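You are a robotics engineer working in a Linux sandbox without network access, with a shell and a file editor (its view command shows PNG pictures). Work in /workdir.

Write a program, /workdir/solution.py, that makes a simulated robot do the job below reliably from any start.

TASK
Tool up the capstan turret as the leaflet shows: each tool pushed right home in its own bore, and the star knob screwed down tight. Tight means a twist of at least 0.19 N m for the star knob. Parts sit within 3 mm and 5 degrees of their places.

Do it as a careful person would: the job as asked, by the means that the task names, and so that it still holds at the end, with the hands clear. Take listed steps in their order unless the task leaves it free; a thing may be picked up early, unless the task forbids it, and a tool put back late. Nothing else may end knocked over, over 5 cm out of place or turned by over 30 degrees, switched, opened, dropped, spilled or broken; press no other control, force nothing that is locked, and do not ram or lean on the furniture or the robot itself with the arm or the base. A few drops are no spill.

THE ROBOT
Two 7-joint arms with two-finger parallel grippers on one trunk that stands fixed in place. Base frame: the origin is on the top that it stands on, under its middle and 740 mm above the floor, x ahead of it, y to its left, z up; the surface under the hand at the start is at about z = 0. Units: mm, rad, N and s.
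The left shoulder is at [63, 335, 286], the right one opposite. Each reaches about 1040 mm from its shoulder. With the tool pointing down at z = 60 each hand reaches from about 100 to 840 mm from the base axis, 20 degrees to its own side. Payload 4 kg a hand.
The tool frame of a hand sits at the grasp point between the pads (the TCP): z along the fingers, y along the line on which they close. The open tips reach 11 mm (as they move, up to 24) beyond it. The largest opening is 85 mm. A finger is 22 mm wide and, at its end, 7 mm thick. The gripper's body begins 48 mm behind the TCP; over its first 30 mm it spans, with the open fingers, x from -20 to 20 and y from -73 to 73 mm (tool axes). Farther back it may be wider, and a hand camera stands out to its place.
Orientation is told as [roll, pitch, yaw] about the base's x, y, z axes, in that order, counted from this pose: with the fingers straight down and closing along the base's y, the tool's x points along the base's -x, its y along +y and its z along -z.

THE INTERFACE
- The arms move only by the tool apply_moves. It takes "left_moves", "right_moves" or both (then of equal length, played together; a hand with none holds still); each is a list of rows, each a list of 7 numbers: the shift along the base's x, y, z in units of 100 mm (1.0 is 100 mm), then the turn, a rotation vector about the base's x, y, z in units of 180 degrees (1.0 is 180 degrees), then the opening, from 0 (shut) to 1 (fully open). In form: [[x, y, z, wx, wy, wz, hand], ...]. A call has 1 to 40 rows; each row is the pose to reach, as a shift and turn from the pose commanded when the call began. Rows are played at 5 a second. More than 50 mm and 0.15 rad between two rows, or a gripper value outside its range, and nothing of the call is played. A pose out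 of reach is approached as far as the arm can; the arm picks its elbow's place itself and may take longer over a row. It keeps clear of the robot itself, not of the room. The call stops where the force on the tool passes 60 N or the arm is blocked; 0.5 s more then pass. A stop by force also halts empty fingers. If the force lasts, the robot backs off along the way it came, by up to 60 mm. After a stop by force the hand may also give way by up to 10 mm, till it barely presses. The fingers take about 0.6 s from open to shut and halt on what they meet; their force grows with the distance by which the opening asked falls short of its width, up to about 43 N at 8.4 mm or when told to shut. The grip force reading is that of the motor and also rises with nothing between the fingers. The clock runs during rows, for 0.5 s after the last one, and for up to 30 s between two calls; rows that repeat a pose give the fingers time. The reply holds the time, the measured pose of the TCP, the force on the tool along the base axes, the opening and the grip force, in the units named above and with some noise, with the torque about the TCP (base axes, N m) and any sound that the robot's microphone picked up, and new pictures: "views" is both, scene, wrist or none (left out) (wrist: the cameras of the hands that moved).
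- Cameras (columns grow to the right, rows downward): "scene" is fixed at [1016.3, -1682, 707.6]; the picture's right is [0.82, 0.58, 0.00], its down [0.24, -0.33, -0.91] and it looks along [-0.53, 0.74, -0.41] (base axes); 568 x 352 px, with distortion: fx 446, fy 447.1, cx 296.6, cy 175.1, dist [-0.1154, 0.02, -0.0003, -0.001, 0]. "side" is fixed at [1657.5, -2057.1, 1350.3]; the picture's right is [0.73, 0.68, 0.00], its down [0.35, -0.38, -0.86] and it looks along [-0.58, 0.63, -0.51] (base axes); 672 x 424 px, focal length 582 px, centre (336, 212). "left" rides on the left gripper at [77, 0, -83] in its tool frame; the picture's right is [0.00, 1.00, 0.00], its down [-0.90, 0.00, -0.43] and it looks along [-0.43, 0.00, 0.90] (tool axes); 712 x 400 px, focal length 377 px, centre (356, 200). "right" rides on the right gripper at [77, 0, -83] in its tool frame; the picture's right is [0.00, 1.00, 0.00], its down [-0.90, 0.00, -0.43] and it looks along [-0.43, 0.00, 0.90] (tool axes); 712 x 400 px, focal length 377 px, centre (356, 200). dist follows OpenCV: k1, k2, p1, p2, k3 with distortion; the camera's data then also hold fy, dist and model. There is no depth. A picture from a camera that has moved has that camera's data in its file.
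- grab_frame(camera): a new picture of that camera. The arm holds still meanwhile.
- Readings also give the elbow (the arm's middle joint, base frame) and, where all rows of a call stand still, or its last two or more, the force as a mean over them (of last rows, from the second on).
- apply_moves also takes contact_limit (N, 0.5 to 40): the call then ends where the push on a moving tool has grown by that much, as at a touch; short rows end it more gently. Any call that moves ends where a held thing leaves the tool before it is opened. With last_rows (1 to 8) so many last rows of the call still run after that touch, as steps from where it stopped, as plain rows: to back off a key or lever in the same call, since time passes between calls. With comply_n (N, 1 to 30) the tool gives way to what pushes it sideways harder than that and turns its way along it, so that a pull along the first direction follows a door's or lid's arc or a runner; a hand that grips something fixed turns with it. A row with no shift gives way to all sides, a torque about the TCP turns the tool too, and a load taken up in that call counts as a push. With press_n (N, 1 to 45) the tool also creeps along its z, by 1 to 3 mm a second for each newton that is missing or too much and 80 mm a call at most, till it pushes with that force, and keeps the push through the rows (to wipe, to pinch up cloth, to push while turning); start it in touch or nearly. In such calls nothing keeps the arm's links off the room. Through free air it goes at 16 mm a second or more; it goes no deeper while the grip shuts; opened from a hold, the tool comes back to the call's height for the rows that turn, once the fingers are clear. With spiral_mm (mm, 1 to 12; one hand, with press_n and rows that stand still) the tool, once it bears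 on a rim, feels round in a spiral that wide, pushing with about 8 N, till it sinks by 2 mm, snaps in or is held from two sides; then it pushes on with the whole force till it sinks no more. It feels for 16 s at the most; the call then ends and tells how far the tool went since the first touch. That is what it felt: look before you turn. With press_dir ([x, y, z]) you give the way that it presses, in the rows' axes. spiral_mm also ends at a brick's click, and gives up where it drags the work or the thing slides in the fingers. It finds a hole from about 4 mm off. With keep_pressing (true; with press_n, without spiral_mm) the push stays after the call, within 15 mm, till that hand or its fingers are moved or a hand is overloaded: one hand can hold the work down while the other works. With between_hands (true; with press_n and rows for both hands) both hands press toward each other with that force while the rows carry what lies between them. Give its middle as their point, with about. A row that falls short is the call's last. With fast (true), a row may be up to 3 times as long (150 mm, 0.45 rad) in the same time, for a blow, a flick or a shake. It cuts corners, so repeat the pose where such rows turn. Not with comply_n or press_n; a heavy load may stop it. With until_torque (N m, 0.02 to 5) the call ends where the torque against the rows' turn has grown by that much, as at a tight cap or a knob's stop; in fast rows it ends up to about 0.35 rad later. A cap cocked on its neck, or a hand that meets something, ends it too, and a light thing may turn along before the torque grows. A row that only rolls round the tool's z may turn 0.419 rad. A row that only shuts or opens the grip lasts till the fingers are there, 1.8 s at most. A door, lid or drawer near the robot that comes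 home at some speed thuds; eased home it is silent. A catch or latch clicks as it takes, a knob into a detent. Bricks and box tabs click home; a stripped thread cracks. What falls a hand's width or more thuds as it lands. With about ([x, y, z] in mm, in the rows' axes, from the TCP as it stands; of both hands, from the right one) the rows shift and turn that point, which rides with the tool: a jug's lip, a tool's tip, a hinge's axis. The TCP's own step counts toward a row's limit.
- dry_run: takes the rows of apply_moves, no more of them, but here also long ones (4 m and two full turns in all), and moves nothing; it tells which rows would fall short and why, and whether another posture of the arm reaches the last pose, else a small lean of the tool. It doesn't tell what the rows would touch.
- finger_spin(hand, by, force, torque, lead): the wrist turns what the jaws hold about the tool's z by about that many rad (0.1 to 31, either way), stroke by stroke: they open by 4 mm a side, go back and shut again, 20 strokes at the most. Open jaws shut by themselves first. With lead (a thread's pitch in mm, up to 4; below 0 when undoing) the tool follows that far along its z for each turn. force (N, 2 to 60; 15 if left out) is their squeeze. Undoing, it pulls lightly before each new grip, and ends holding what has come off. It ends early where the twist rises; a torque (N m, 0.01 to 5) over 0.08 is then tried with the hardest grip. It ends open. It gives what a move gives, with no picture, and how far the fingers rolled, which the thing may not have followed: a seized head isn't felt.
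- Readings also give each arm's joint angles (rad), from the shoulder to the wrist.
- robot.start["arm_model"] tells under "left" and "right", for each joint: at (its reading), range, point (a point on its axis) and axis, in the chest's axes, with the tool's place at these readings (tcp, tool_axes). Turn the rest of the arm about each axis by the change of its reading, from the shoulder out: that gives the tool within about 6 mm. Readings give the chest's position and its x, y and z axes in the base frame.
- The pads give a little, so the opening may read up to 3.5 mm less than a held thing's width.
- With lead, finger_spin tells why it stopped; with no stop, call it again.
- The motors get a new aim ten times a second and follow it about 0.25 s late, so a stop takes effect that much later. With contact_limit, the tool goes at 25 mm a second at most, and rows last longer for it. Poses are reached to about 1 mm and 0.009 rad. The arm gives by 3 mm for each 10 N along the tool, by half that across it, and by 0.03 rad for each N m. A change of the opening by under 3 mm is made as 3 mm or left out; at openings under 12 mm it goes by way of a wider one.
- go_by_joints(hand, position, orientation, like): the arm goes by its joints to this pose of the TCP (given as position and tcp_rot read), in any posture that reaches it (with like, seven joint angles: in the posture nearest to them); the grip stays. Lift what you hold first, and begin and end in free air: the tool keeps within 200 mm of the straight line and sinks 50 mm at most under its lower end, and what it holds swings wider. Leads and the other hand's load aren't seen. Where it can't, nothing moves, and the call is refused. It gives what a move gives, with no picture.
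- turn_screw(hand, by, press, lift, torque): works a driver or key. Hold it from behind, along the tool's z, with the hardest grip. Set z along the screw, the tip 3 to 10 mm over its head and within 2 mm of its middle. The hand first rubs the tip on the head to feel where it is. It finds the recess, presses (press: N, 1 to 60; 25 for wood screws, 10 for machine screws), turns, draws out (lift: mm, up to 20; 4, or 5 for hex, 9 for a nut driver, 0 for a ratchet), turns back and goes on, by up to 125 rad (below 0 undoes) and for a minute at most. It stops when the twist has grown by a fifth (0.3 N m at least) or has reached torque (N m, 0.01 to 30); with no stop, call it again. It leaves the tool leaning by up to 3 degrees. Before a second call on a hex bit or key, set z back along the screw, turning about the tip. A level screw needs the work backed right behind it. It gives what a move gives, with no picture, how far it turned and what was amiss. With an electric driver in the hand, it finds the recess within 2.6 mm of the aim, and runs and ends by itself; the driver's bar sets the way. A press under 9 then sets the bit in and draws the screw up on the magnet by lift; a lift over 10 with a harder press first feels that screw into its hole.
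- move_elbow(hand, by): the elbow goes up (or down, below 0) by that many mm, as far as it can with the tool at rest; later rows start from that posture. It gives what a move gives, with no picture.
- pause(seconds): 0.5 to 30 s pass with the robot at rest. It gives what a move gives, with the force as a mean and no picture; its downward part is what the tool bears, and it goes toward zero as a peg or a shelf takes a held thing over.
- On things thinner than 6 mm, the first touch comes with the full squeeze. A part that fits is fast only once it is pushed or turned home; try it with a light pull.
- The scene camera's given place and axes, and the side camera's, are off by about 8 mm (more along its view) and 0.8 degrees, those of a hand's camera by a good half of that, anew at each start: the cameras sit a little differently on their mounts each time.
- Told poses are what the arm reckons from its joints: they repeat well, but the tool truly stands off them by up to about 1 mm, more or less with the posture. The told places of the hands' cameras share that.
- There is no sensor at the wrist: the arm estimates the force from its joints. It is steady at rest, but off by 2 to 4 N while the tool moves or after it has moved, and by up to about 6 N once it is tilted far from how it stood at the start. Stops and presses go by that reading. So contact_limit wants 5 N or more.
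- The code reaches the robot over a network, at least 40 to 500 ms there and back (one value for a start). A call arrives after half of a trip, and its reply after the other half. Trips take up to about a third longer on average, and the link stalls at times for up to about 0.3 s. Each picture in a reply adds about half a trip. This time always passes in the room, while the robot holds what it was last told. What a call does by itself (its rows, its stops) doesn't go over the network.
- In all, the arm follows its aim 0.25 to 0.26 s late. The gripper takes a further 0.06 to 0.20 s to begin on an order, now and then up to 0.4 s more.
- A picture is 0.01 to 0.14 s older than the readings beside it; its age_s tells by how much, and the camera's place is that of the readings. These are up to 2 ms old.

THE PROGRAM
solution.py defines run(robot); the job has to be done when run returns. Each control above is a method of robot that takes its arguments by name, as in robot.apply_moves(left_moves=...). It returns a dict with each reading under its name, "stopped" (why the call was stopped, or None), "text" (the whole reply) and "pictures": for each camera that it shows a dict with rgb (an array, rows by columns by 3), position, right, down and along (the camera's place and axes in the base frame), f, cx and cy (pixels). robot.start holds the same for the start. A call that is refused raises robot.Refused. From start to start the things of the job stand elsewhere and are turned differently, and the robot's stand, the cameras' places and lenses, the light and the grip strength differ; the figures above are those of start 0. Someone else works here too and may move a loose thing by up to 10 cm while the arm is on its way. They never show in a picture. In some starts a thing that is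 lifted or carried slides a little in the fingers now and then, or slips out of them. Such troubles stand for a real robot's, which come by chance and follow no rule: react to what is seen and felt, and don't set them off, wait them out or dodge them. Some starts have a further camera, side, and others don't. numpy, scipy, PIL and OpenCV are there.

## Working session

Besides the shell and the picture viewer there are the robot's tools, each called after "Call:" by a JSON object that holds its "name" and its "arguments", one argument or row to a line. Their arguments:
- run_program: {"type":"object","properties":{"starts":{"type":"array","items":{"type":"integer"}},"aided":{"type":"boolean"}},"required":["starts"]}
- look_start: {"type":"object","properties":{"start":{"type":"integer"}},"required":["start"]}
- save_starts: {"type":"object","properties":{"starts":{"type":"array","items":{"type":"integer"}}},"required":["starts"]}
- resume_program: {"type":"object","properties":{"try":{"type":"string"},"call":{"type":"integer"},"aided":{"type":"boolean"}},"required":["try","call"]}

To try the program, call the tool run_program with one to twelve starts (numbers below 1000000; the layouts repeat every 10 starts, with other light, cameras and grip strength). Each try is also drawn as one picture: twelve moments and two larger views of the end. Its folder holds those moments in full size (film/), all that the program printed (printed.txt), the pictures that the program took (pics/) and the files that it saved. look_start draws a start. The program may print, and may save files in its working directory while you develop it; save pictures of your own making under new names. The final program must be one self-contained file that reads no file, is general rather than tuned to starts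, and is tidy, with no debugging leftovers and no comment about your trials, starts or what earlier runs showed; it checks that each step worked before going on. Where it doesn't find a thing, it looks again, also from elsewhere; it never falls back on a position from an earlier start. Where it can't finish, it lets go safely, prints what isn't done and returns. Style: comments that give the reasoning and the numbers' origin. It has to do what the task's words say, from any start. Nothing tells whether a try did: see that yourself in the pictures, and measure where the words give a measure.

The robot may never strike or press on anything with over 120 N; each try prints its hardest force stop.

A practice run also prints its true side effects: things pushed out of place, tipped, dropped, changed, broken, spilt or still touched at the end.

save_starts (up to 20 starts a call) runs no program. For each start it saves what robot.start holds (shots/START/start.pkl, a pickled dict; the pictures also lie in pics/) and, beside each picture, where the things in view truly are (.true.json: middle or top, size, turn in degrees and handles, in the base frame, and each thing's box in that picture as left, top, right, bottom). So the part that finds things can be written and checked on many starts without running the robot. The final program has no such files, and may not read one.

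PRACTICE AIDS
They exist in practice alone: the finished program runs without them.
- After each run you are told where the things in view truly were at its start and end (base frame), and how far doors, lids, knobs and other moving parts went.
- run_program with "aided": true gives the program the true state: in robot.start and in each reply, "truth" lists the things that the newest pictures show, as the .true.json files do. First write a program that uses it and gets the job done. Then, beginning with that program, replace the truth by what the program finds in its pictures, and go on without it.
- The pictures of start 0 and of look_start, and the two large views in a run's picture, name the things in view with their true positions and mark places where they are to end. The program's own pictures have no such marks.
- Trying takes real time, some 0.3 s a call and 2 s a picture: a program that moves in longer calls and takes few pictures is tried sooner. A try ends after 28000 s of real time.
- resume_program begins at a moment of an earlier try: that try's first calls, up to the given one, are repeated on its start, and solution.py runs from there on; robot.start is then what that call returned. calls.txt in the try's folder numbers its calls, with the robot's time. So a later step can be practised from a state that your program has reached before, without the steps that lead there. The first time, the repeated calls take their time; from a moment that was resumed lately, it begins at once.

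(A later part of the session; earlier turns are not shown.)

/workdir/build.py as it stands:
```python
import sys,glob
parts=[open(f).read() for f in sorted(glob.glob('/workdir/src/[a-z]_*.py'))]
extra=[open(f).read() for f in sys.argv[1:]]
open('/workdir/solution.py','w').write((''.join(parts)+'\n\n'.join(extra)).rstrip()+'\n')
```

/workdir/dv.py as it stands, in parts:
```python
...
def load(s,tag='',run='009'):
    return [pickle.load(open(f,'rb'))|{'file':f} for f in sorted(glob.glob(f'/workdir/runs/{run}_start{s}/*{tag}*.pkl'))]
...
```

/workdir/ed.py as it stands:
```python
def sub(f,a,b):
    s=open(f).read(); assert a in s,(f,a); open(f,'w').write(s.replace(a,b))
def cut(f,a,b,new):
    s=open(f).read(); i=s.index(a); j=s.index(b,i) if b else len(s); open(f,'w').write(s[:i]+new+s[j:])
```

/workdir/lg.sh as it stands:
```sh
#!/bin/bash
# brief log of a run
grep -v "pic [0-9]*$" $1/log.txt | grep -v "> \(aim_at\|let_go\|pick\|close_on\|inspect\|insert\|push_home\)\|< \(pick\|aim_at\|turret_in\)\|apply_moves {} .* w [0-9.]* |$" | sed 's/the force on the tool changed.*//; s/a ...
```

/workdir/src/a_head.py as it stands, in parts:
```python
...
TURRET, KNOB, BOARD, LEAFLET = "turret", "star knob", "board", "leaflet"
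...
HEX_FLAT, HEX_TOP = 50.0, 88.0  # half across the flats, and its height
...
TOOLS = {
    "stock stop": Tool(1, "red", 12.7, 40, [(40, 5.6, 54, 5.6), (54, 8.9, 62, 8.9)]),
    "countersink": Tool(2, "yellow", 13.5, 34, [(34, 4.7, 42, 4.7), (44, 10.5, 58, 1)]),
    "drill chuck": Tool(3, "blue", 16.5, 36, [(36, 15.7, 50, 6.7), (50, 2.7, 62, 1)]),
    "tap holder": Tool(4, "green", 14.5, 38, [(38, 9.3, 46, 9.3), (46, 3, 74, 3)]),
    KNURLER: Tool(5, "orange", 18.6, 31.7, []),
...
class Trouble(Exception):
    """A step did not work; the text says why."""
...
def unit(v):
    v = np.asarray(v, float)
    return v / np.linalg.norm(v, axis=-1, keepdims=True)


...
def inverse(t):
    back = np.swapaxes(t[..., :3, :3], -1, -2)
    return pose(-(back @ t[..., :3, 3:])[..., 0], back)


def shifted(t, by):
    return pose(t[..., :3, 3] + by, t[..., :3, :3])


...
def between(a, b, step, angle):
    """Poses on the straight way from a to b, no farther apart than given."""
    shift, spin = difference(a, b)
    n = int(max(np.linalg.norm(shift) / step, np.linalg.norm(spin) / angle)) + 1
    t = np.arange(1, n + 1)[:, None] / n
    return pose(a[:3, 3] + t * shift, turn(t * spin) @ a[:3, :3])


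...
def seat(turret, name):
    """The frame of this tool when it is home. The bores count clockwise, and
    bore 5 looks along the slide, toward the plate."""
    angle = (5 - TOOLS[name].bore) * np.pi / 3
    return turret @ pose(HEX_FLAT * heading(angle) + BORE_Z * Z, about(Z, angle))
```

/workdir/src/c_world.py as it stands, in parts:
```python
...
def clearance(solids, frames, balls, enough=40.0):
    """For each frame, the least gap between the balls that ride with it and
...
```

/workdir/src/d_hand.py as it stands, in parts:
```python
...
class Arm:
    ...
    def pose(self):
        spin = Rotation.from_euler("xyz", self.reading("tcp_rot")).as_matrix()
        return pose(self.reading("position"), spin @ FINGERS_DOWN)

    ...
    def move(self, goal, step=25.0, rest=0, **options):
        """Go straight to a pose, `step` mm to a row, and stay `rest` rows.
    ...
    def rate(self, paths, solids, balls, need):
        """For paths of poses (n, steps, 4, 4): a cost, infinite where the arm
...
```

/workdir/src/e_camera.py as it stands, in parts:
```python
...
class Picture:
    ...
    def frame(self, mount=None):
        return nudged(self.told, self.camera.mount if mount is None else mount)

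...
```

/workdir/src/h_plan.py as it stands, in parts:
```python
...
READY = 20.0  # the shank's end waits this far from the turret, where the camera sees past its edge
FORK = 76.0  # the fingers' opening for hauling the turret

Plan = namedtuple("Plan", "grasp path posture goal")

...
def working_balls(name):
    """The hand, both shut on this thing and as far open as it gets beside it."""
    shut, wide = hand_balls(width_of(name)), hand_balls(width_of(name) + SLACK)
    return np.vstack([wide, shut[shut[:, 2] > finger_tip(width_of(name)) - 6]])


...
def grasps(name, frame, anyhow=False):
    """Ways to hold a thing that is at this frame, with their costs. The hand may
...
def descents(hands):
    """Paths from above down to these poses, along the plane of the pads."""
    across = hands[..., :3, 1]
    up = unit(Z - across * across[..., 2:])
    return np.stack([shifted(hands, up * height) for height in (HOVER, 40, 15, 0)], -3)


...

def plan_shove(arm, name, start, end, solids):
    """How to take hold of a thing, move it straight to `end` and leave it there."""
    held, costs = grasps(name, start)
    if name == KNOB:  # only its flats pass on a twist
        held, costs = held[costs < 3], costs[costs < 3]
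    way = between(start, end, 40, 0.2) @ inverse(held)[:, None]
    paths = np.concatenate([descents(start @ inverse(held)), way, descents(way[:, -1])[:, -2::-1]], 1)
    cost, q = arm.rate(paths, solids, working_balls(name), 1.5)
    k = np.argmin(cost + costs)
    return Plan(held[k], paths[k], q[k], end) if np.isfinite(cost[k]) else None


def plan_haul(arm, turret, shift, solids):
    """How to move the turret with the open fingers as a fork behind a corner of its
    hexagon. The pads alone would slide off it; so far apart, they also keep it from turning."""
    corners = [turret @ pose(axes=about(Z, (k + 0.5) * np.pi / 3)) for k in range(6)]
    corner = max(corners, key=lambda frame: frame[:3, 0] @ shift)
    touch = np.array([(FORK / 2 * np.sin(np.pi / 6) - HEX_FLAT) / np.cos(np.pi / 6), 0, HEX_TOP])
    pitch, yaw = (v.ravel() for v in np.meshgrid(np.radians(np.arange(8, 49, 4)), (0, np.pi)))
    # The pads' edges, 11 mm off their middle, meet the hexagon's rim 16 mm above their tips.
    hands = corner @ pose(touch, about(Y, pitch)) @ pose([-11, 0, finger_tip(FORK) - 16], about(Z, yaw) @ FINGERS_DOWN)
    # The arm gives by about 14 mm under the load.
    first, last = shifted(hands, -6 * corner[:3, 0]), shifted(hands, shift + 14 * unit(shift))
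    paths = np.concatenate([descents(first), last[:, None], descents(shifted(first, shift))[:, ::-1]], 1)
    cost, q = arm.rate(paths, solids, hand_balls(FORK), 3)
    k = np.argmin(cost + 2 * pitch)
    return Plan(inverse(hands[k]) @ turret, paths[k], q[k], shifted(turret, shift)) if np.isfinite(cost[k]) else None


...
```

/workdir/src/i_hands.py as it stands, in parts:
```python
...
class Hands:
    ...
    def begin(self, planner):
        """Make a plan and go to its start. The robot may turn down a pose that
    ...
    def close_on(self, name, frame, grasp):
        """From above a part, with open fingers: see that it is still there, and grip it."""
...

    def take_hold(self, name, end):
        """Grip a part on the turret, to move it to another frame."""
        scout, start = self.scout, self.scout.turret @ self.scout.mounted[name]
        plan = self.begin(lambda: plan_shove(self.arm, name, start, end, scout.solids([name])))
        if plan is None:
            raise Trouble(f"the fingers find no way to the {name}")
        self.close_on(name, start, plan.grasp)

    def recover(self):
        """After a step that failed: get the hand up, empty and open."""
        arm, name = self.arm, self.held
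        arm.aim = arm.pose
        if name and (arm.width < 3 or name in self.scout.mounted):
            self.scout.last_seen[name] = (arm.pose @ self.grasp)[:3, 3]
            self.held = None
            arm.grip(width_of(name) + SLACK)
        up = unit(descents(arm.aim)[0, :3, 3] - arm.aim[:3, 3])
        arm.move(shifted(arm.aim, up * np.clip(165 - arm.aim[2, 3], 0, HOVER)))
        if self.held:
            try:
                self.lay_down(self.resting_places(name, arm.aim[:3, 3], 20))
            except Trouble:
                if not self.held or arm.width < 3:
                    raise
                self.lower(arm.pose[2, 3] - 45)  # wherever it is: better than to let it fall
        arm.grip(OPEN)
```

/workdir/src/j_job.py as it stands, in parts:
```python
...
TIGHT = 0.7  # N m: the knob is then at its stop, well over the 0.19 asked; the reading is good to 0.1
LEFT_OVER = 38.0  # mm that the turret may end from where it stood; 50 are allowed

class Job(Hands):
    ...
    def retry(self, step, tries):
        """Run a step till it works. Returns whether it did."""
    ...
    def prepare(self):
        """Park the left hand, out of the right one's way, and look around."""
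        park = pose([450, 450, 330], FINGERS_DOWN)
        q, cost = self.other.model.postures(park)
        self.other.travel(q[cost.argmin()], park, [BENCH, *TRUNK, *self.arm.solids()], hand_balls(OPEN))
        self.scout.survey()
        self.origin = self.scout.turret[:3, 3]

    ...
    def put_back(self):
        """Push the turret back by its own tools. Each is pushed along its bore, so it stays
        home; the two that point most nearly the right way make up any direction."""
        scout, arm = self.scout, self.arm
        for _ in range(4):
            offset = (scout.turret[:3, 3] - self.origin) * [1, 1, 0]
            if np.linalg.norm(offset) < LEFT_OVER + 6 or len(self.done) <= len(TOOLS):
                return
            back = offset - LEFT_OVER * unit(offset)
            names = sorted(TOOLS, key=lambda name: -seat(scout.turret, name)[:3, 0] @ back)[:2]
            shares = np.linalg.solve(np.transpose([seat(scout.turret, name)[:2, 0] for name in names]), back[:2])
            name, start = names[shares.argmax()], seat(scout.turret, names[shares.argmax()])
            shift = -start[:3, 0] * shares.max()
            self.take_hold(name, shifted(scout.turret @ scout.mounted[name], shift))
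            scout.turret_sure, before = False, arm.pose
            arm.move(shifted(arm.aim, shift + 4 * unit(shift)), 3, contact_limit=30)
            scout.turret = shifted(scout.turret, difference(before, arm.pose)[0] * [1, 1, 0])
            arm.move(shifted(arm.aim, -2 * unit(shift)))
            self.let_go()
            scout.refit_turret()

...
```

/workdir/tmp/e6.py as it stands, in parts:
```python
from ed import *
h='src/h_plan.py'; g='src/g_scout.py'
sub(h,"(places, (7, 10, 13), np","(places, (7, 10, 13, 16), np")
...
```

```bash
cd /workdir && ./lg.sh runs/014_start13 | tail -n +151; echo; ./lg.sh runs/014_start19 | grep -v "pic \|held_part\|'cl'" | head -120
```

```text
 806.1   < held_part Fit(0.86 [ 2.2 -0.  24.8] rpy[-178.9    1.6   29.8])
 809.3   {'cl': 10.0} p [ 290.  -368.3  145.7] F [-0.5 -1.   1.1] T [0.26 0.09 0.16] w 44.7 |
 809.3   pic 75 TRUTH ('capstan ', [288.0, -343.0, 49.0], 93.0) ('star kno', [290.0, -368.0, 132.0], -117.0)
 809.3   < held_part Fit(0.86 [ 2.  -0.1 25. ] rpy[-178.8    1.6   29.5])
 814.6   {'cl': 6.0} p [ 289.3 -368.3  124. ] F [ 0.3 -0.6  0.6] T [ 0.32  0.42 -0.01] w 44.7 | stopped in row 9 (right hand): 
 814.6 > spin
 880.4  finger_spin {'by': 25} p [ 289.  -368.6  119.6] F [-0.5  0.6 -0.1] T [0.07 0.12 0.14] w 66.9 | fingers rolled: 15.708 strokes: 6
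 941.5  finger_spin {'by': 25} p [ 289.3 -368.9  117. ] F [ 0.1 -1.1  1.7] T [ 0.55  0.22 -0.06] w 66.9 | fingers rolled: 12.741 strokes: 5
 979.7  finger_spin {'by': 25} p [ 289.3 -368.   116. ] F [-0.7 -0.4  1.6] T [ 0.22  0.07 -0.02] w 66.9 | fingers rolled: 3.822 strokes: 4 stopped: the twist at the wrist
 995.9  < mounted_part [0.813, '[-0.5  0.3 88.6] rpy[ 0.1  0.2 19.6]']
 995.9 < inspect [0.583, 0]
 995.9 > take_hold star knob [ 288.7 -368.7   88.5] rpy[ 0.1  0.3 92.9]
1001.8  < begin Plan(grasp [ 2.5 -0.  27.1] rpy[ -8.   0. -90.] goal [ 288.7 -368.7   88.5] rpy[ 0.1  0.3 92.9])
1008.1    {'cl': 10.0} p [ 291.  -367.5  115.7] F [-0.5  0.9  3.7] T [0.18 0.02 0.13] w 56.1 |
1009.6 > tighten
1020.1 < tighten True
1020.1 > put_back
1020.1  > take_hold stock stop [ 298.7 -373.    63.6] rpy[ -0.    0.5 -26.8]
1020.1   < begin None
1020.1 PRINT the fingers find no way to the stock stop; trying again
1020.1 > recover
1022.9 > put_back
1022.9  > take_hold stock stop [ 298.7 -373.    63.6] rpy[ -0.    0.5 -26.8]
1022.9   < begin None
1022.9 PRINT the fingers find no way to the stock stop; trying again
1022.9 > recover
1025.7 > put_back
1025.7  > take_hold stock stop [ 298.7 -373.    63.6] rpy[ -0.    0.5 -26.8]
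1025.7   < begin None
1025.7 PRINT the fingers find no way to the stock stop; trying again
1025.7 > recover
1028.4 > look_over
1028.4  > refit_turret
1037.2  < refit_turret ['Picture', 'Picture']
1037.2  < mounted_part [0.73, '[-25.1 -43.3  63.5] rpy[  -0.     0.4 -120.2]']
1037.2  < mounted_part [0.768, '[ 25.3 -43.7  63.5] rpy[ -0.    0.6 -60.2]']
1037.2  < mounted_part [0.717, '[-50.1   0.2  64.1] rpy[   0.     0.1 -179.9]']
1037.2  < mounted_part [0.322, '[-32.6  56.3  63.7] rpy[  0.    0.2 120. ]']
1037.2  > fit_tool drill chuck
1053.8    < mounted_part [0.707, '[-25.1  43.7  63.6] rpy[  0.    1.  120.1]']
1053.8   < inspect [0.428, 0.0]
1053.8  < mounted_part [0.129, '[25.  43.1 63.6] rpy[-0.   0.1 60. ]']
1053.8  > fit_tool tap holder
1071.7    < mounted_part [0.554, '[25.3 43.8 63.5] rpy[-0.   0.3 59.6]']
1071.7   < inspect [0.583, -0.0]
1071.7  < mounted_part [0.651, '[50.3  0.1 63.5] rpy[ 0.4  0.7 -0.1]']
1073.9 PRINT all six tools are home and the star knob is tight
1073.9 END cpu 59 pics 86 calls 327

   0.0 > prepare
 138.2 turret [ 211.7 -338.3   -0. ] rpy[ 0.  -0.  92.7] mount [ 0.01  0.77  2.38  0.07  0.68 -0.58] boards ['[ 246.5 -622.6   -0. ] rpy[-0.   0.  94.5]', '[223.3 -43.1  
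 138.2    stock stop [ 188.  -605.6   24.1] rpy[   0.    -0.4 -170.2]
 138.2    countersink [ 181.8 -168.7   13.5] rpy[   0.     0.3 -178.9]
 138.2    drill chuck [ 358.  -593.2   27.8] rpy[ -0.    0.9 -30.1]
 138.2    tap holder [ 267.3 -152.7   26.3] rpy[-0.  -0.1 29.7]
 138.2    knurling head [  77.1 -445.5   19. ] rpy[   0.8   -0.4 -155.3]
 138.2    die holder [182.8 -70.3  32.2] rpy[   0.    -0.1 -151.3]
 138.2    star knob [364.2  40.5   4.6] rpy[10.8 39.9 20.3]
 138.2 > make_room
 138.2  < room_wanted [69.9  -3.81  0.  ]
 164.5   go_by_joints {} p [ 186.  -382.1  173.2] F [ 0.4 -0.2  0.4] T [ 0.19 -0.05  0.  ] w 85.2 |
 167.8   go_by_joints {} p [ 173.1 -356.8  172.2] F [-1.6  0.9 -0.2] T [-0.01 -0.05 -0.25] w 85.2 |
 171.2   go_by_joints {} p [ 160.3 -340.6  178.7] F [-1.  -0.6 -0.5] T [ 0.35  0.11 -0.24] w 85.2 |
 173.6  < begin Plan(grasp [95.  -0.  42.6] rpy[-40.   0. -90.] goal [ 281.6 -342.1   -0. ] rpy[ 0.  -0.  92.7])
 187.2  > refit_turret
 204.9  < refit_turret ['Picture', 'Picture']
 204.9  < room_wanted None
 204.9 > fit_tool tap holder
 204.9  > locate tap holder
 223.9  < locate [ 268.2 -151.8   26.5] rpy[-0.  -0.  29.2]
 229.1   < begin Plan(grasp [19.8  0.  10.5] rpy[-0.  8. -0.] goal [ 235.9 -320.2   64. ] rpy[ 24.   -0.  154.9])
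 253.5   < begin Plan(grasp [19.3  0.  11. ] rpy[0.1 7.7 0.2] goal [ 235.9 -320.2   64. ] rpy[ 24.   -0.  154.9])
 267.2    {'press_n': 10, 'spiral_mm': 2.5} p [ 222.6 -307.4   78.4] F [-0.9  1.  -4.8] T [-0.1   0.06  0.15] w 29.2 | the right tool went since the first touch: [25.0, -
 287.5   < mounted_part [0.587, '[25.3 43.8 63.6] rpy[-0.   0.4 59.7]']
 287.5  < inspect [0.561, -0.0]
 287.5 > fit_tool countersink
 287.5  > locate countersink
 304.4  < locate [ 182.5 -168.3   13.5] rpy[   0.    -0.  -179.2]
 304.4   < begin None
 304.4  > move_aside countersink
 326.0    < begin Plan(grasp [-18.3   0.   15.3] rpy[ 18.  24. 180.] goal [105.  155.   16.5] rpy[ 12.   0. 180.])
 335.3   > lay_down Goals
 335.3    < begin None
 335.3 PRINT the countersink can't be brought to its place as it is held; trying again
 335.3 > recover
 337.6  > lay_down Goals
 349.5   < begin Plan(grasp [-18.3   0.   15.4] rpy[  18.1   24.2 -180. ] goal [105.  155.   33.5] rpy[ 12.   0. 120.])
 364.2 > fit_tool knurling head
 364.2  > locate knurling head
 387.1  < locate [  77.9 -445.    18.6] rpy[   0.    0. -156.]
 395.0   < begin Plan(grasp [17.  -0.  26.1] rpy[ 12. -32.  -0.] goal [ 276.5 -291.3   64.1] rpy[ 0. -0. 95.])
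 425.2   < begin Plan(grasp [17.6 -0.  26.3] rpy[ 12.  -32.1   0.3] goal [ 276.5 -291.3   64.1] rpy[ 0. -0. 95.])
 462.8   < mounted_part [0.618, '[50.5 -0.1 63.8] rpy[ 2.3  0.4 -0.1]']
 462.8  < inspect [0.503, 0.04]
 462.8 > fit_tool drill chuck
 462.8  > locate drill chuck
 475.4  < locate [ 359.  -593.2   28.5] rpy[ -0.    0.  -30.4]
 486.0   < begin Plan(grasp [20.   0.  12.9] rpy[-0.  0.  0.] goal [ 239.8 -370.2   64. ] rpy[ -24.   -0. -145.])
 511.2   < begin Plan(grasp [20.2  0.  12.4] rpy[-0.3 -0.1 -0. ] goal [ 239.8 -370.2   64. ] rpy[ -24.   -0. -145.])
 544.8   < mounted_part [0.653, '[-25.   43.7  63.7] rpy[ -0.    0.8 119.9]']
 544.8  < inspect [0.383, -0.0]
 544.8 > fit_tool stock stop
 544.8  > locate stock stop
 561.3  < locate [ 188.8 -606.    24.7] rpy[  -0.     0.  -170.6]
 568.4   < begin Plan(grasp [20.   0.  13.5] rpy[-0.  0.  0.] goal [ 326.2 -363.    63.9] rpy[  0.    0.  -25.1])
 577.5 PRINT the fingers did not close on the stock stop as they should; trying again
 577.5 > recover
 580.3 > fit_tool die holder
 580.3  > locate die holder
 603.0  < locate [183.8 -69.6  32.5] rpy[   0.     0.  -152.1]
 612.6   < begin Plan(grasp [20. -0.  9.] rpy[ 0.  0. -0.] goal [ 321.9 -313.2   63.9] rpy[12.   0.  34.9])
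 630.9   < begin Plan(grasp [20.6 -0.   9. ] rpy[-0.2 -0.1 -0.1] goal [ 321.9 -313.2   63.9] rpy[12.   0.  34.9])
 660.7   < mounted_part [0.648, '[ 24.9 -43.4  63.9] rpy[ -0.    0.5 -60.2]']
 660.7  < inspect [-0.01, -0.0]
 660.7 > fit_tool stock stop
 660.7  > locate stock stop
 685.1  < locate [ 272.7 -562.1   24.7] rpy[  -0.    -0.  -162.2]
 690.5   < begin Plan(grasp [20.   0.  13.5] rpy[-0.  0. -0.] goal [ 326.5 -362.4   64.2] rpy[  0.   0. -25.])
 707.0   < begin Plan(grasp [19.8  0.  14.2] rpy[-0.2  0.   0.2] goal [ 326.5 -362.4   64.2] rpy[  0.   0. -25.])
 735.2   < mounted_part [0.567, '[-25.1 -43.5  63.5] rpy[  -0.     0.6 -120.2]']
 735.2  < inspect [0.191, -0.0]
 735.2 > fit_tool countersink
 735.2  > locate countersink
 751.9  < locate [126.9 167.3  13.5] rpy[  0.   -0.  119.9]
 762.6   < begin Plan(grasp [20.  -0.  13.4] rpy[ 0.  0. -0.] goal [ 285.4 -391.4   64.1] rpy[-12.   0. -85.])
 790.0   < begin Plan(grasp [19.8 -0.  13.2] rpy[0. 0. 0.] goal [ 285.4 -391.4   64.1] rpy[-12.   0. -85.])
 822.2   < mounted_part [0.678, '[-49.9   0.   64. ] rpy[   0.     0.3 -179.9]']
 822.2  < inspect [-0.111, 0.0]
 822.2 > locate star knob
 834.8 < locate [365.9  40.8   7.9] rpy[11.3 38.7 19.6]
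 844.5  < begin Plan(grasp [ 0.  -0.  31.3] rpy[ 0.  0. 30.] goal [ 281.3 -342.    88.3] rpy[  -0.     0.  -115.2])
 854.4 > set_knob
 869.9  < begin Plan(grasp [-0.3 -0.  31. ] rpy[-0.2 -0.1 29.9] goal [ 281.3 -342.    88.3] rpy[  0.   -0.  124.8])
 878.3 > spin
 940.2  finger_spin {'by': 25} p [ 281.1 -341.5  124.4] F [-1.4 -0.1 -1.4] T [-0.03 -0.18 -0.02] w 67.2 | fingers rolled: 13.963 strokes: 5
1004.8  finger_spin {'by': 25} p [ 281.1 -341.2  120.5] F [-0.6  0.2 -0.7] T [ 0.14 -0.02 -0.13] w 67.2 | fingers rolled: 14.312 strokes: 6
1042.9  finger_spin {'by': 25} p [ 281.1 -341.3  119. ] F [-0.5 -0.4 -1. ] T [ 0.09 -0.12  0.  ] w 67.2 | fingers rolled: 4.259 strokes: 4 stopped: the twist at the wrist
1065.6  < mounted_part [0.787, '[ 0.5  0.1 88.2] rpy[ 0.1 -0.3 22.1]']
1065.6 < inspect [0.161, 0]
1065.6 > take_hold star knob [ 280.7 -341.2   88.2] rpy[ 0.2 -0.3 97. ]
1070.6  < begin Plan(grasp [ 2.5  0.  27.1] rpy[ -8.   0. -90.] goal [ 280.7 -341.2   88.2] rpy[ 0.2 -0.3 97. ])
1078.7 > tighten
1093.1 < tighten True
1093.1 > put_back
1093.1  > take_hold stock stop [ 306.3 -353.6   63.6] rpy[ -0.    0.6 -25.2]
1093.1   < begin None
1093.1 PRINT the fingers find no way to the stock stop; trying again
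1093.1 > recover
1096.0 > put_back
1096.0  > take_hold stock stop [ 306.3 -353.6   63.6] rpy[ -0.    0.6 -25.2]
1096.0   < begin None
1096.0 PRINT the fingers find no way to the stock stop; trying again
1096.0 > recover
1099.0 > put_back
1099.0  > take_hold stock stop [ 306.3 -353.6   63.6] rpy[ -0.    0.6 -25.2]
1099.0   < begin None
1099.0 PRINT the fingers find no way to the stock stop; trying again
1099.0 > recover
1101.8 > look_over
1101.8  > refit_turret
1111.6  < refit_turret ['Picture', 'Picture']
1111.6  < mounted_part [0.77, '[-50.    0.2  64.1] rpy[ -0.    0.3 179.9]']
1111.6  < mounted_part [0.192, '[-25.2  44.   63.8] rpy[  0.    0.1 120.1]']
1111.6  > fit_tool drill chuck
1129.2    < mounted_part [0.64, '[-25.   43.8  63.7] rpy[ -0.    0.8 119.8]']
1129.2   < inspect [0.415, -0.0]
1129.2  < mounted_part [0.639, '[25.8 43.7 63.6] rpy[-0.   0.5 59.6]']
1129.2  < mounted_part [0.749, '[ 25.4 -43.7  64.2] rpy[ -0.    0.4 -60. ]']
1129.2  < mounted_part [0.648, '[51.  -0.1 63.6] rpy[177.2   0.6  -0.2]']
```

```bash
cd /workdir && cat > tmp/e.py <<'EOF'
from ed import *
cut('src/h_plan.py',"def plan_shove(","def plan_haul(",'''def plan_shove(arm, name, start, end, solids, riding):
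    """How to take hold of a thing, move it straight to `end` and leave it
    there. The solids in `riding` go along with it."""
    held, costs = grasps(name, start)
    if name == KNOB:  # only its flats pass on a twist
        held, costs = held[costs < 3], costs[costs < 3]
    down, way = descents(start @ inverse(held)), between(start, end, 40, 0.2) @ inverse(held)[:, None]
    paths = np.concatenate([down, way, descents(way[:, -1])[:, -2::-1]], 1)
    cost, q = arm.rate(paths, solids, working_balls(name), 1.5)
    cost[clearance(riding, down, working_balls(name)).min(1) < 3] = np.inf
    k = np.argmin(cost + costs)
    return Plan(held[k], paths[k], q[k], end) if np.isfinite(cost[k]) else None


''')
cut('src/i_hands.py',"    def take_hold(","    def recover(",'''    def take_hold(self, name, end, with_turret=False):
        """Grip a part on the turret, to move it to another frame."""
        scout, start = self.scout, self.scout.turret @ self.scout.mounted[name]
        solids = scout.solids([name, TURRET] if with_turret else [name])
        riding = scout.solids([name]) if with_turret else []
        plan = self.begin(lambda: plan_shove(self.arm, name, start, end, solids, riding))
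        if plan is None:
            raise Trouble(f"the fingers find no way to the {name}")
        self.close_on(name, start, plan.grasp)

''')
sub('src/j_job.py',"self.take_hold(name, shifted(scout.turret @ scout.mounted[name], shift))","self.take_hold(name, shifted(scout.turret @ scout.mounted[name], shift), with_turret=True)")
EOF
PYTHONPATH=. python tmp/e.py; grep -n "1020\.\|1019\.\|1018\." runs/014_start13/calls.txt | cut -c1-150 | tail -5; tail -3 runs/014_start13/calls.txt | cut -c1-150
cat > dev_pb.py <<'EOF'
def work(self):
    self.prepare()
    s=self.scout; s.loose={}; s.mounted={n:seat(pose(),n) for n in TOOLS}; s.mounted[KNOB]=pose(HEX_TOP*Z); self.done=set(s.mounted)
    self.origin=np.array([200.7,-354.8,0])
    self.retry(self.put_back,3); self.retry(self.look_over,2)
Job.work=work
EOF
python build.py dev_log.py dev_pb.py
```

```text
407:407 1019.0 s apply_moves
408:408 1020.1 s apply_moves
429 1071.8 s grab_frame
430 1073.9 s go_by_joints
431 1074.0 s grab_frame
```

Call:
{"name": "resume_program", "arguments": {
  "try": "runs/014_start13",
  "call": 431,
  "aided": true
}}

```text
start 13: the program ran to its end; ended at 1362 s after 131 calls; force stops 0; side effects: none; picture: runs/015_start13/film.png
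truly, at the start (base frame, mm): capstan turret middle [200.0, -330.0, 49.0], turned 91.0 degrees; stock stop middle [286.0, -570.0, 25.0], turned -17.0 degrees; countersink middle [314.0, 126.0, 16.0], turned 62.0 degrees; drill chuck middle [277.0, -696.0, 29.0], turned -52.0 degrees; tap holder middle [45.0, 141.0, 15.0], turned -122.0 degrees; knurling head middle [323.0, -297.0, 19.0], turned -128.0 degrees; die holder middle [386.0, -23.0, 33.0], turned -157.0 degrees; star knob middle [297.0, 4.0, 25.0], turned 26.0 degrees; turret parts board middle [217.0, -637.0, 8.0], turned 87.0 degrees; turret parts board middle [237.0, -8.0, 8.0], turned 93.0 degrees
truly, at the end (base frame, mm): capstan turret middle [253.0, -330.0, 49.0], turned 91.0 degrees; stock stop middle [313.0, -388.0, 63.0], turned -29.0 degrees; countersink middle [255.0, -420.0, 64.0], turned -89.0 degrees; drill chuck middle [196.0, -390.0, 63.0], turned -149.0 degrees; tap holder middle [189.0, -319.0, 63.0], turned 151.0 degrees; knurling head middle [253.0, -295.0, 63.0], turned 91.0 degrees; die holder middle [300.0, -327.0, 64.0], turned 31.0 degrees; star knob middle [254.0, -355.0, 101.0], turned 169.0 degrees; brown postal box inner wall middle [352.0, 520.0, 2.0], turned to 0.0 degrees (shut 90.0, open 0.0); turret parts board middle [237.0, -8.0, 8.0], turned 93.0 degrees; brown postal box wall top middle [330.0, 520.0, 2.0], turned to 0.0 degrees (shut 90.0, open 0.0); brown postal box left front ear middle [308.0, 420.0, 2.0], turned to 0.0 degrees (shut 90.0, open 0.0); brown postal box front wall middle [307.0, 520.0, 2.0], turned to -0.0 degrees (shut 90.0, open 0.0); brown postal box left side middle [217.0, 419.0, 2.0], turned to 0.0 degrees (shut 90.0, open 0.0); brown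 postal box middle [217.0, 520.0, 2.0], turned 90.0 degrees; brown postal box right side middle [217.0, 621.0, 2.0], turned to 0.0 degrees (shut 90.0, open 0.0)
truly, parts that move: brown postal box left front ear turns from 90 (shut) to 0 (open) degrees: 0 at the start, 0 to 0 on the way, 0 at the end; brown postal box inner wall turns from 90 (shut) to 0 (open) degrees: 0 at the start, 0 to 0 on the way, 0 at the end; brown postal box wall top turns from 90 (shut) to 0 (open) degrees: 0 at the start, 0 to 0 on the way, 0 at the end; brown postal box front wall turns from 90 (shut) to 0 (open) degrees: -0 at the start, -0 to -0 on the way, -0 at the end; brown postal box left side turns from 90 (shut) to 0 (open) degrees: 0 at the start, 0 to 0 on the way, 0 at the end; brown postal box right side turns from 90 (shut) to 0 (open) degrees: 0 at the start, 0 to 0 on the way, 0 at the end; brown postal box lid turns from 90 (shut) to 0 (open) degrees: 0 at the start, 0 to 0 on the way, 0 at the end; brown postal box back wall turns from 90 (shut) to 0 (open) degrees: -0 at the start, -0 to -0 on the way, -0 at the end
```

```bash
cd /workdir && ./lg.sh runs/015_start13 | sed -n '/put_back/,$p' | grep -v "pic \|held_part\|go_by"; cat runs/015_start13/printed.txt | head
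```

```text
1183.9 > put_back
1183.9  > take_hold stock stop [ 298.3 -373.    64. ] rpy[ -0.   -0.  -26.8]
1210.2   < begin Plan(grasp [19.8  0.  10.3] rpy[-0. -8. -0.] goal [ 298.3 -373.    64. ] rpy[ -0.   -0.  -26.8])
1217.0     {'cl': 10.0} p [ 352.6 -400.3   71. ] F [ 0.1 -0.6  1.8] T [0.34 0.26 0.16] w 35.1 |
1221.8   {'cl': 30} p [ 326.4 -386.4   73.5] F [ 18.3 -11.4   0.1] T [ 0.04 -0.1  -0.09] w 25.2 |
1227.2  > refit_turret
1237.6  < refit_turret ['Picture', 'Picture']
1237.6  > take_hold stock stop [ 295.4 -370.7   64. ] rpy[ -0.   -0.  -26.9]
1250.9   < begin Plan(grasp [19.8  0.  10.3] rpy[-0. -8.  0.] goal [ 295.4 -370.7   64. ] rpy[ -0.   -0.  -26.9])
1257.4     {'cl': 10.0} p [ 330.8 -389.2   70.4] F [ 0.2 -0.5  0.9] T [0.17 0.11 0.05] w 35.1 |
1260.6   {'cl': 30} p [ 317.2 -382.2   72.3] F [ 12.7 -10.5  -0.2] T [ 0.23  0.23 -0.21] w 25.2 |
1265.6  > refit_turret
1275.9  < refit_turret ['Picture', 'Picture']
1275.9  > take_hold die holder [ 291.1 -331.4   64. ] rpy[-0.   0.  32.5]
1286.4   < begin Plan(grasp [19.8  0.   8.8] rpy[-12.  -8.  -0.] goal [ 291.1 -331.4   64. ] rpy[-0.   0.  32.5])
1292.7     {'cl': 10.0} p [ 319.5 -315.5   69.8] F [-0.3 -0.6  2.4] T [ 0.29  0.   -0.01] w 51.3 |
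1295.7   {'cl': 30} p [ 314.4 -320.3   71.1] F [12.5  7.8  1.2] T [ 0.37  0.17 -0.26] w 41.7 |
1300.5  > refit_turret
1315.1  < refit_turret ['Picture', 'Picture']
1315.1  > take_hold stock stop [ 289.6 -375.2   64. ] rpy[ -0.   -0.  -28.9]
1323.2   < begin Plan(grasp [19.8  0.  10.3] rpy[-0. -8.  0.] goal [ 289.6 -375.2   64. ] rpy[ -0.   -0.  -28.9])
1329.7     {'cl': 10.0} p [ 316.7 -390.    71.1] F [-1.4  0.1  2.4] T [ 0.15 -0.21  0.04] w 35.7 |
1332.6   {'cl': 30} p [ 316.3 -389.3   71.6] F [ 14.  -13.9   1.7] T [ 0.17 -0.08  0.31] w 25.2 |
1337.6  > refit_turret
1348.0  < refit_turret ['Picture', 'Picture']
1348.0 > look_over
1348.0  > refit_turret
1358.9  < refit_turret ['Picture', 'Picture']
1358.9  < mounted_part [0.782, '[ 25.2 -44.   63.5] rpy[  0.    0.5 -59.7]']
1358.9  < mounted_part [0.488, '[25.6 43.9 63.7] rpy[-0.   0.2 59.7]']
1358.9  < mounted_part [0.733, '[-50.2  -0.   63.7] rpy[ -0.    0.2 179.9]']
1358.9  < mounted_part [0.639, '[50.6 -0.  63. ] rpy[ 2.3  0.6 -0.3]']
1358.9  < mounted_part [0.745, '[-25.2 -43.7  63.3] rpy[  -0.     0.3 -120. ]']
1358.9  < mounted_part [0.617, '[-25.2  43.8  63.4] rpy[  0.    0.6 120.5]']
1361.4 PRINT all six tools are home and the star knob is tight
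1361.4 END cpu 31 pics 29 calls 98
```

View /workdir/runs/015_start13/film.png

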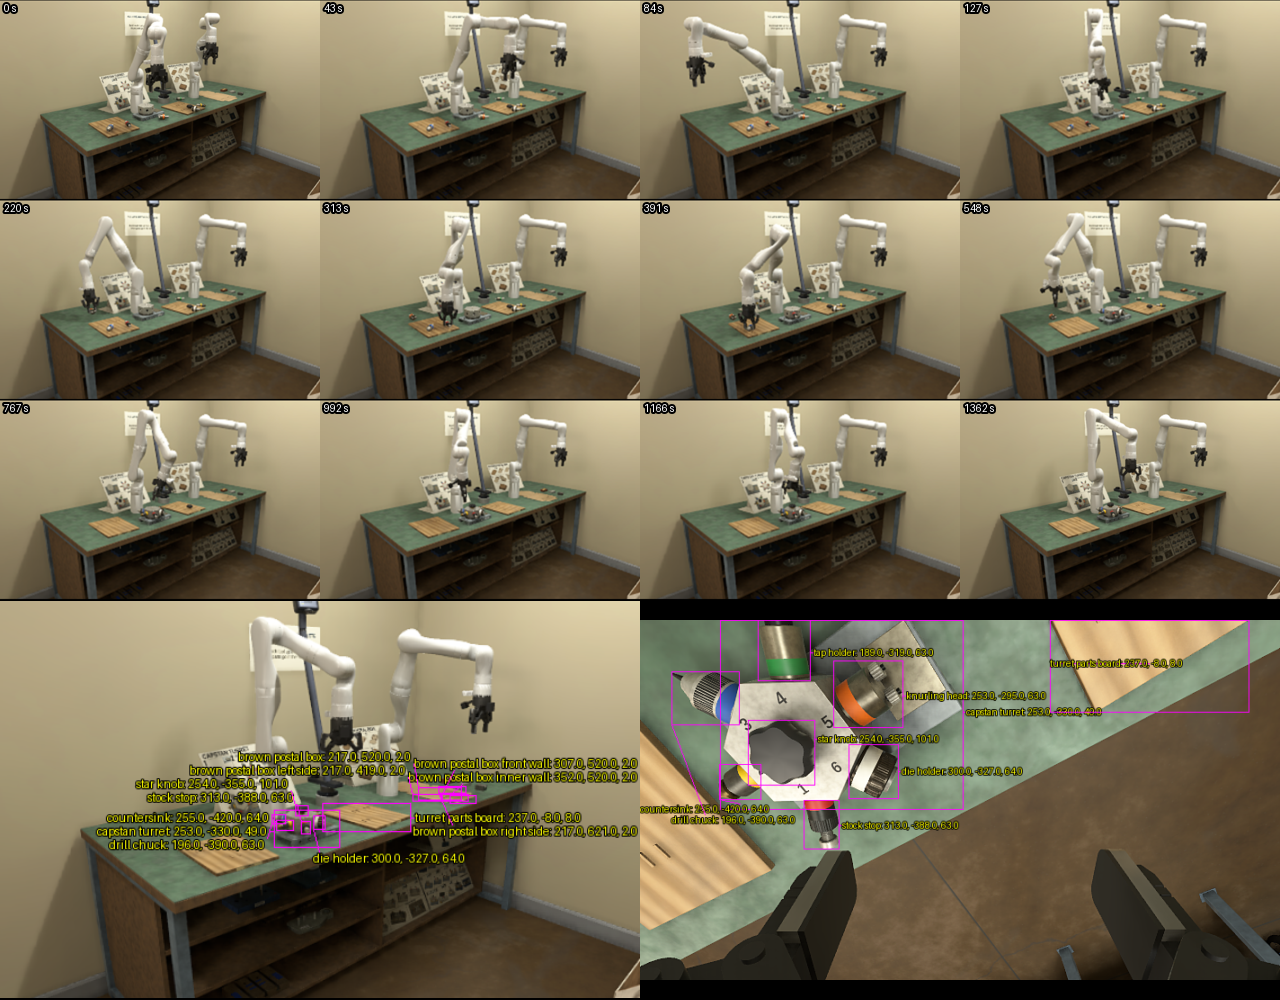

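```bash
cd /workdir && cat > tmp/e.py <<'EOF'
from ed import *
sub('src/h_plan.py','''FORK = 76.0  # the fingers' opening for hauling the turret
''','''FORK = 76.0  # the fingers' opening for hauling the turret
GIVE = 14.0  # how far the arm lags behind its command under the 20 N that this takes
''')
sub('src/h_plan.py','''    # The arm gives by about 14 mm under the load.
''','')
sub('src/h_plan.py',"shift + 14 * unit(shift)","shift + GIVE * unit(shift)")
sub('src/j_job.py',"shift + 4 * unit(shift)), 3, contact_limit=30)","shift + GIVE * unit(shift)), 3, contact_limit=30)")
sub('src/j_job.py',"            arm.move(shifted(arm.aim, -2 * unit(shift)))\n","            arm.move(arm.pose)  # takes the load off before the fingers open\n")
sub('src/j_job.py',"LEFT_OVER = 38.0","LEFT_OVER = 34.0")
sub('src/j_job.py',"LEFT_OVER + 6","LEFT_OVER + 9")
EOF
PYTHONPATH=. python tmp/e.py; python build.py dev_log.py
```

```text
(no output)
```

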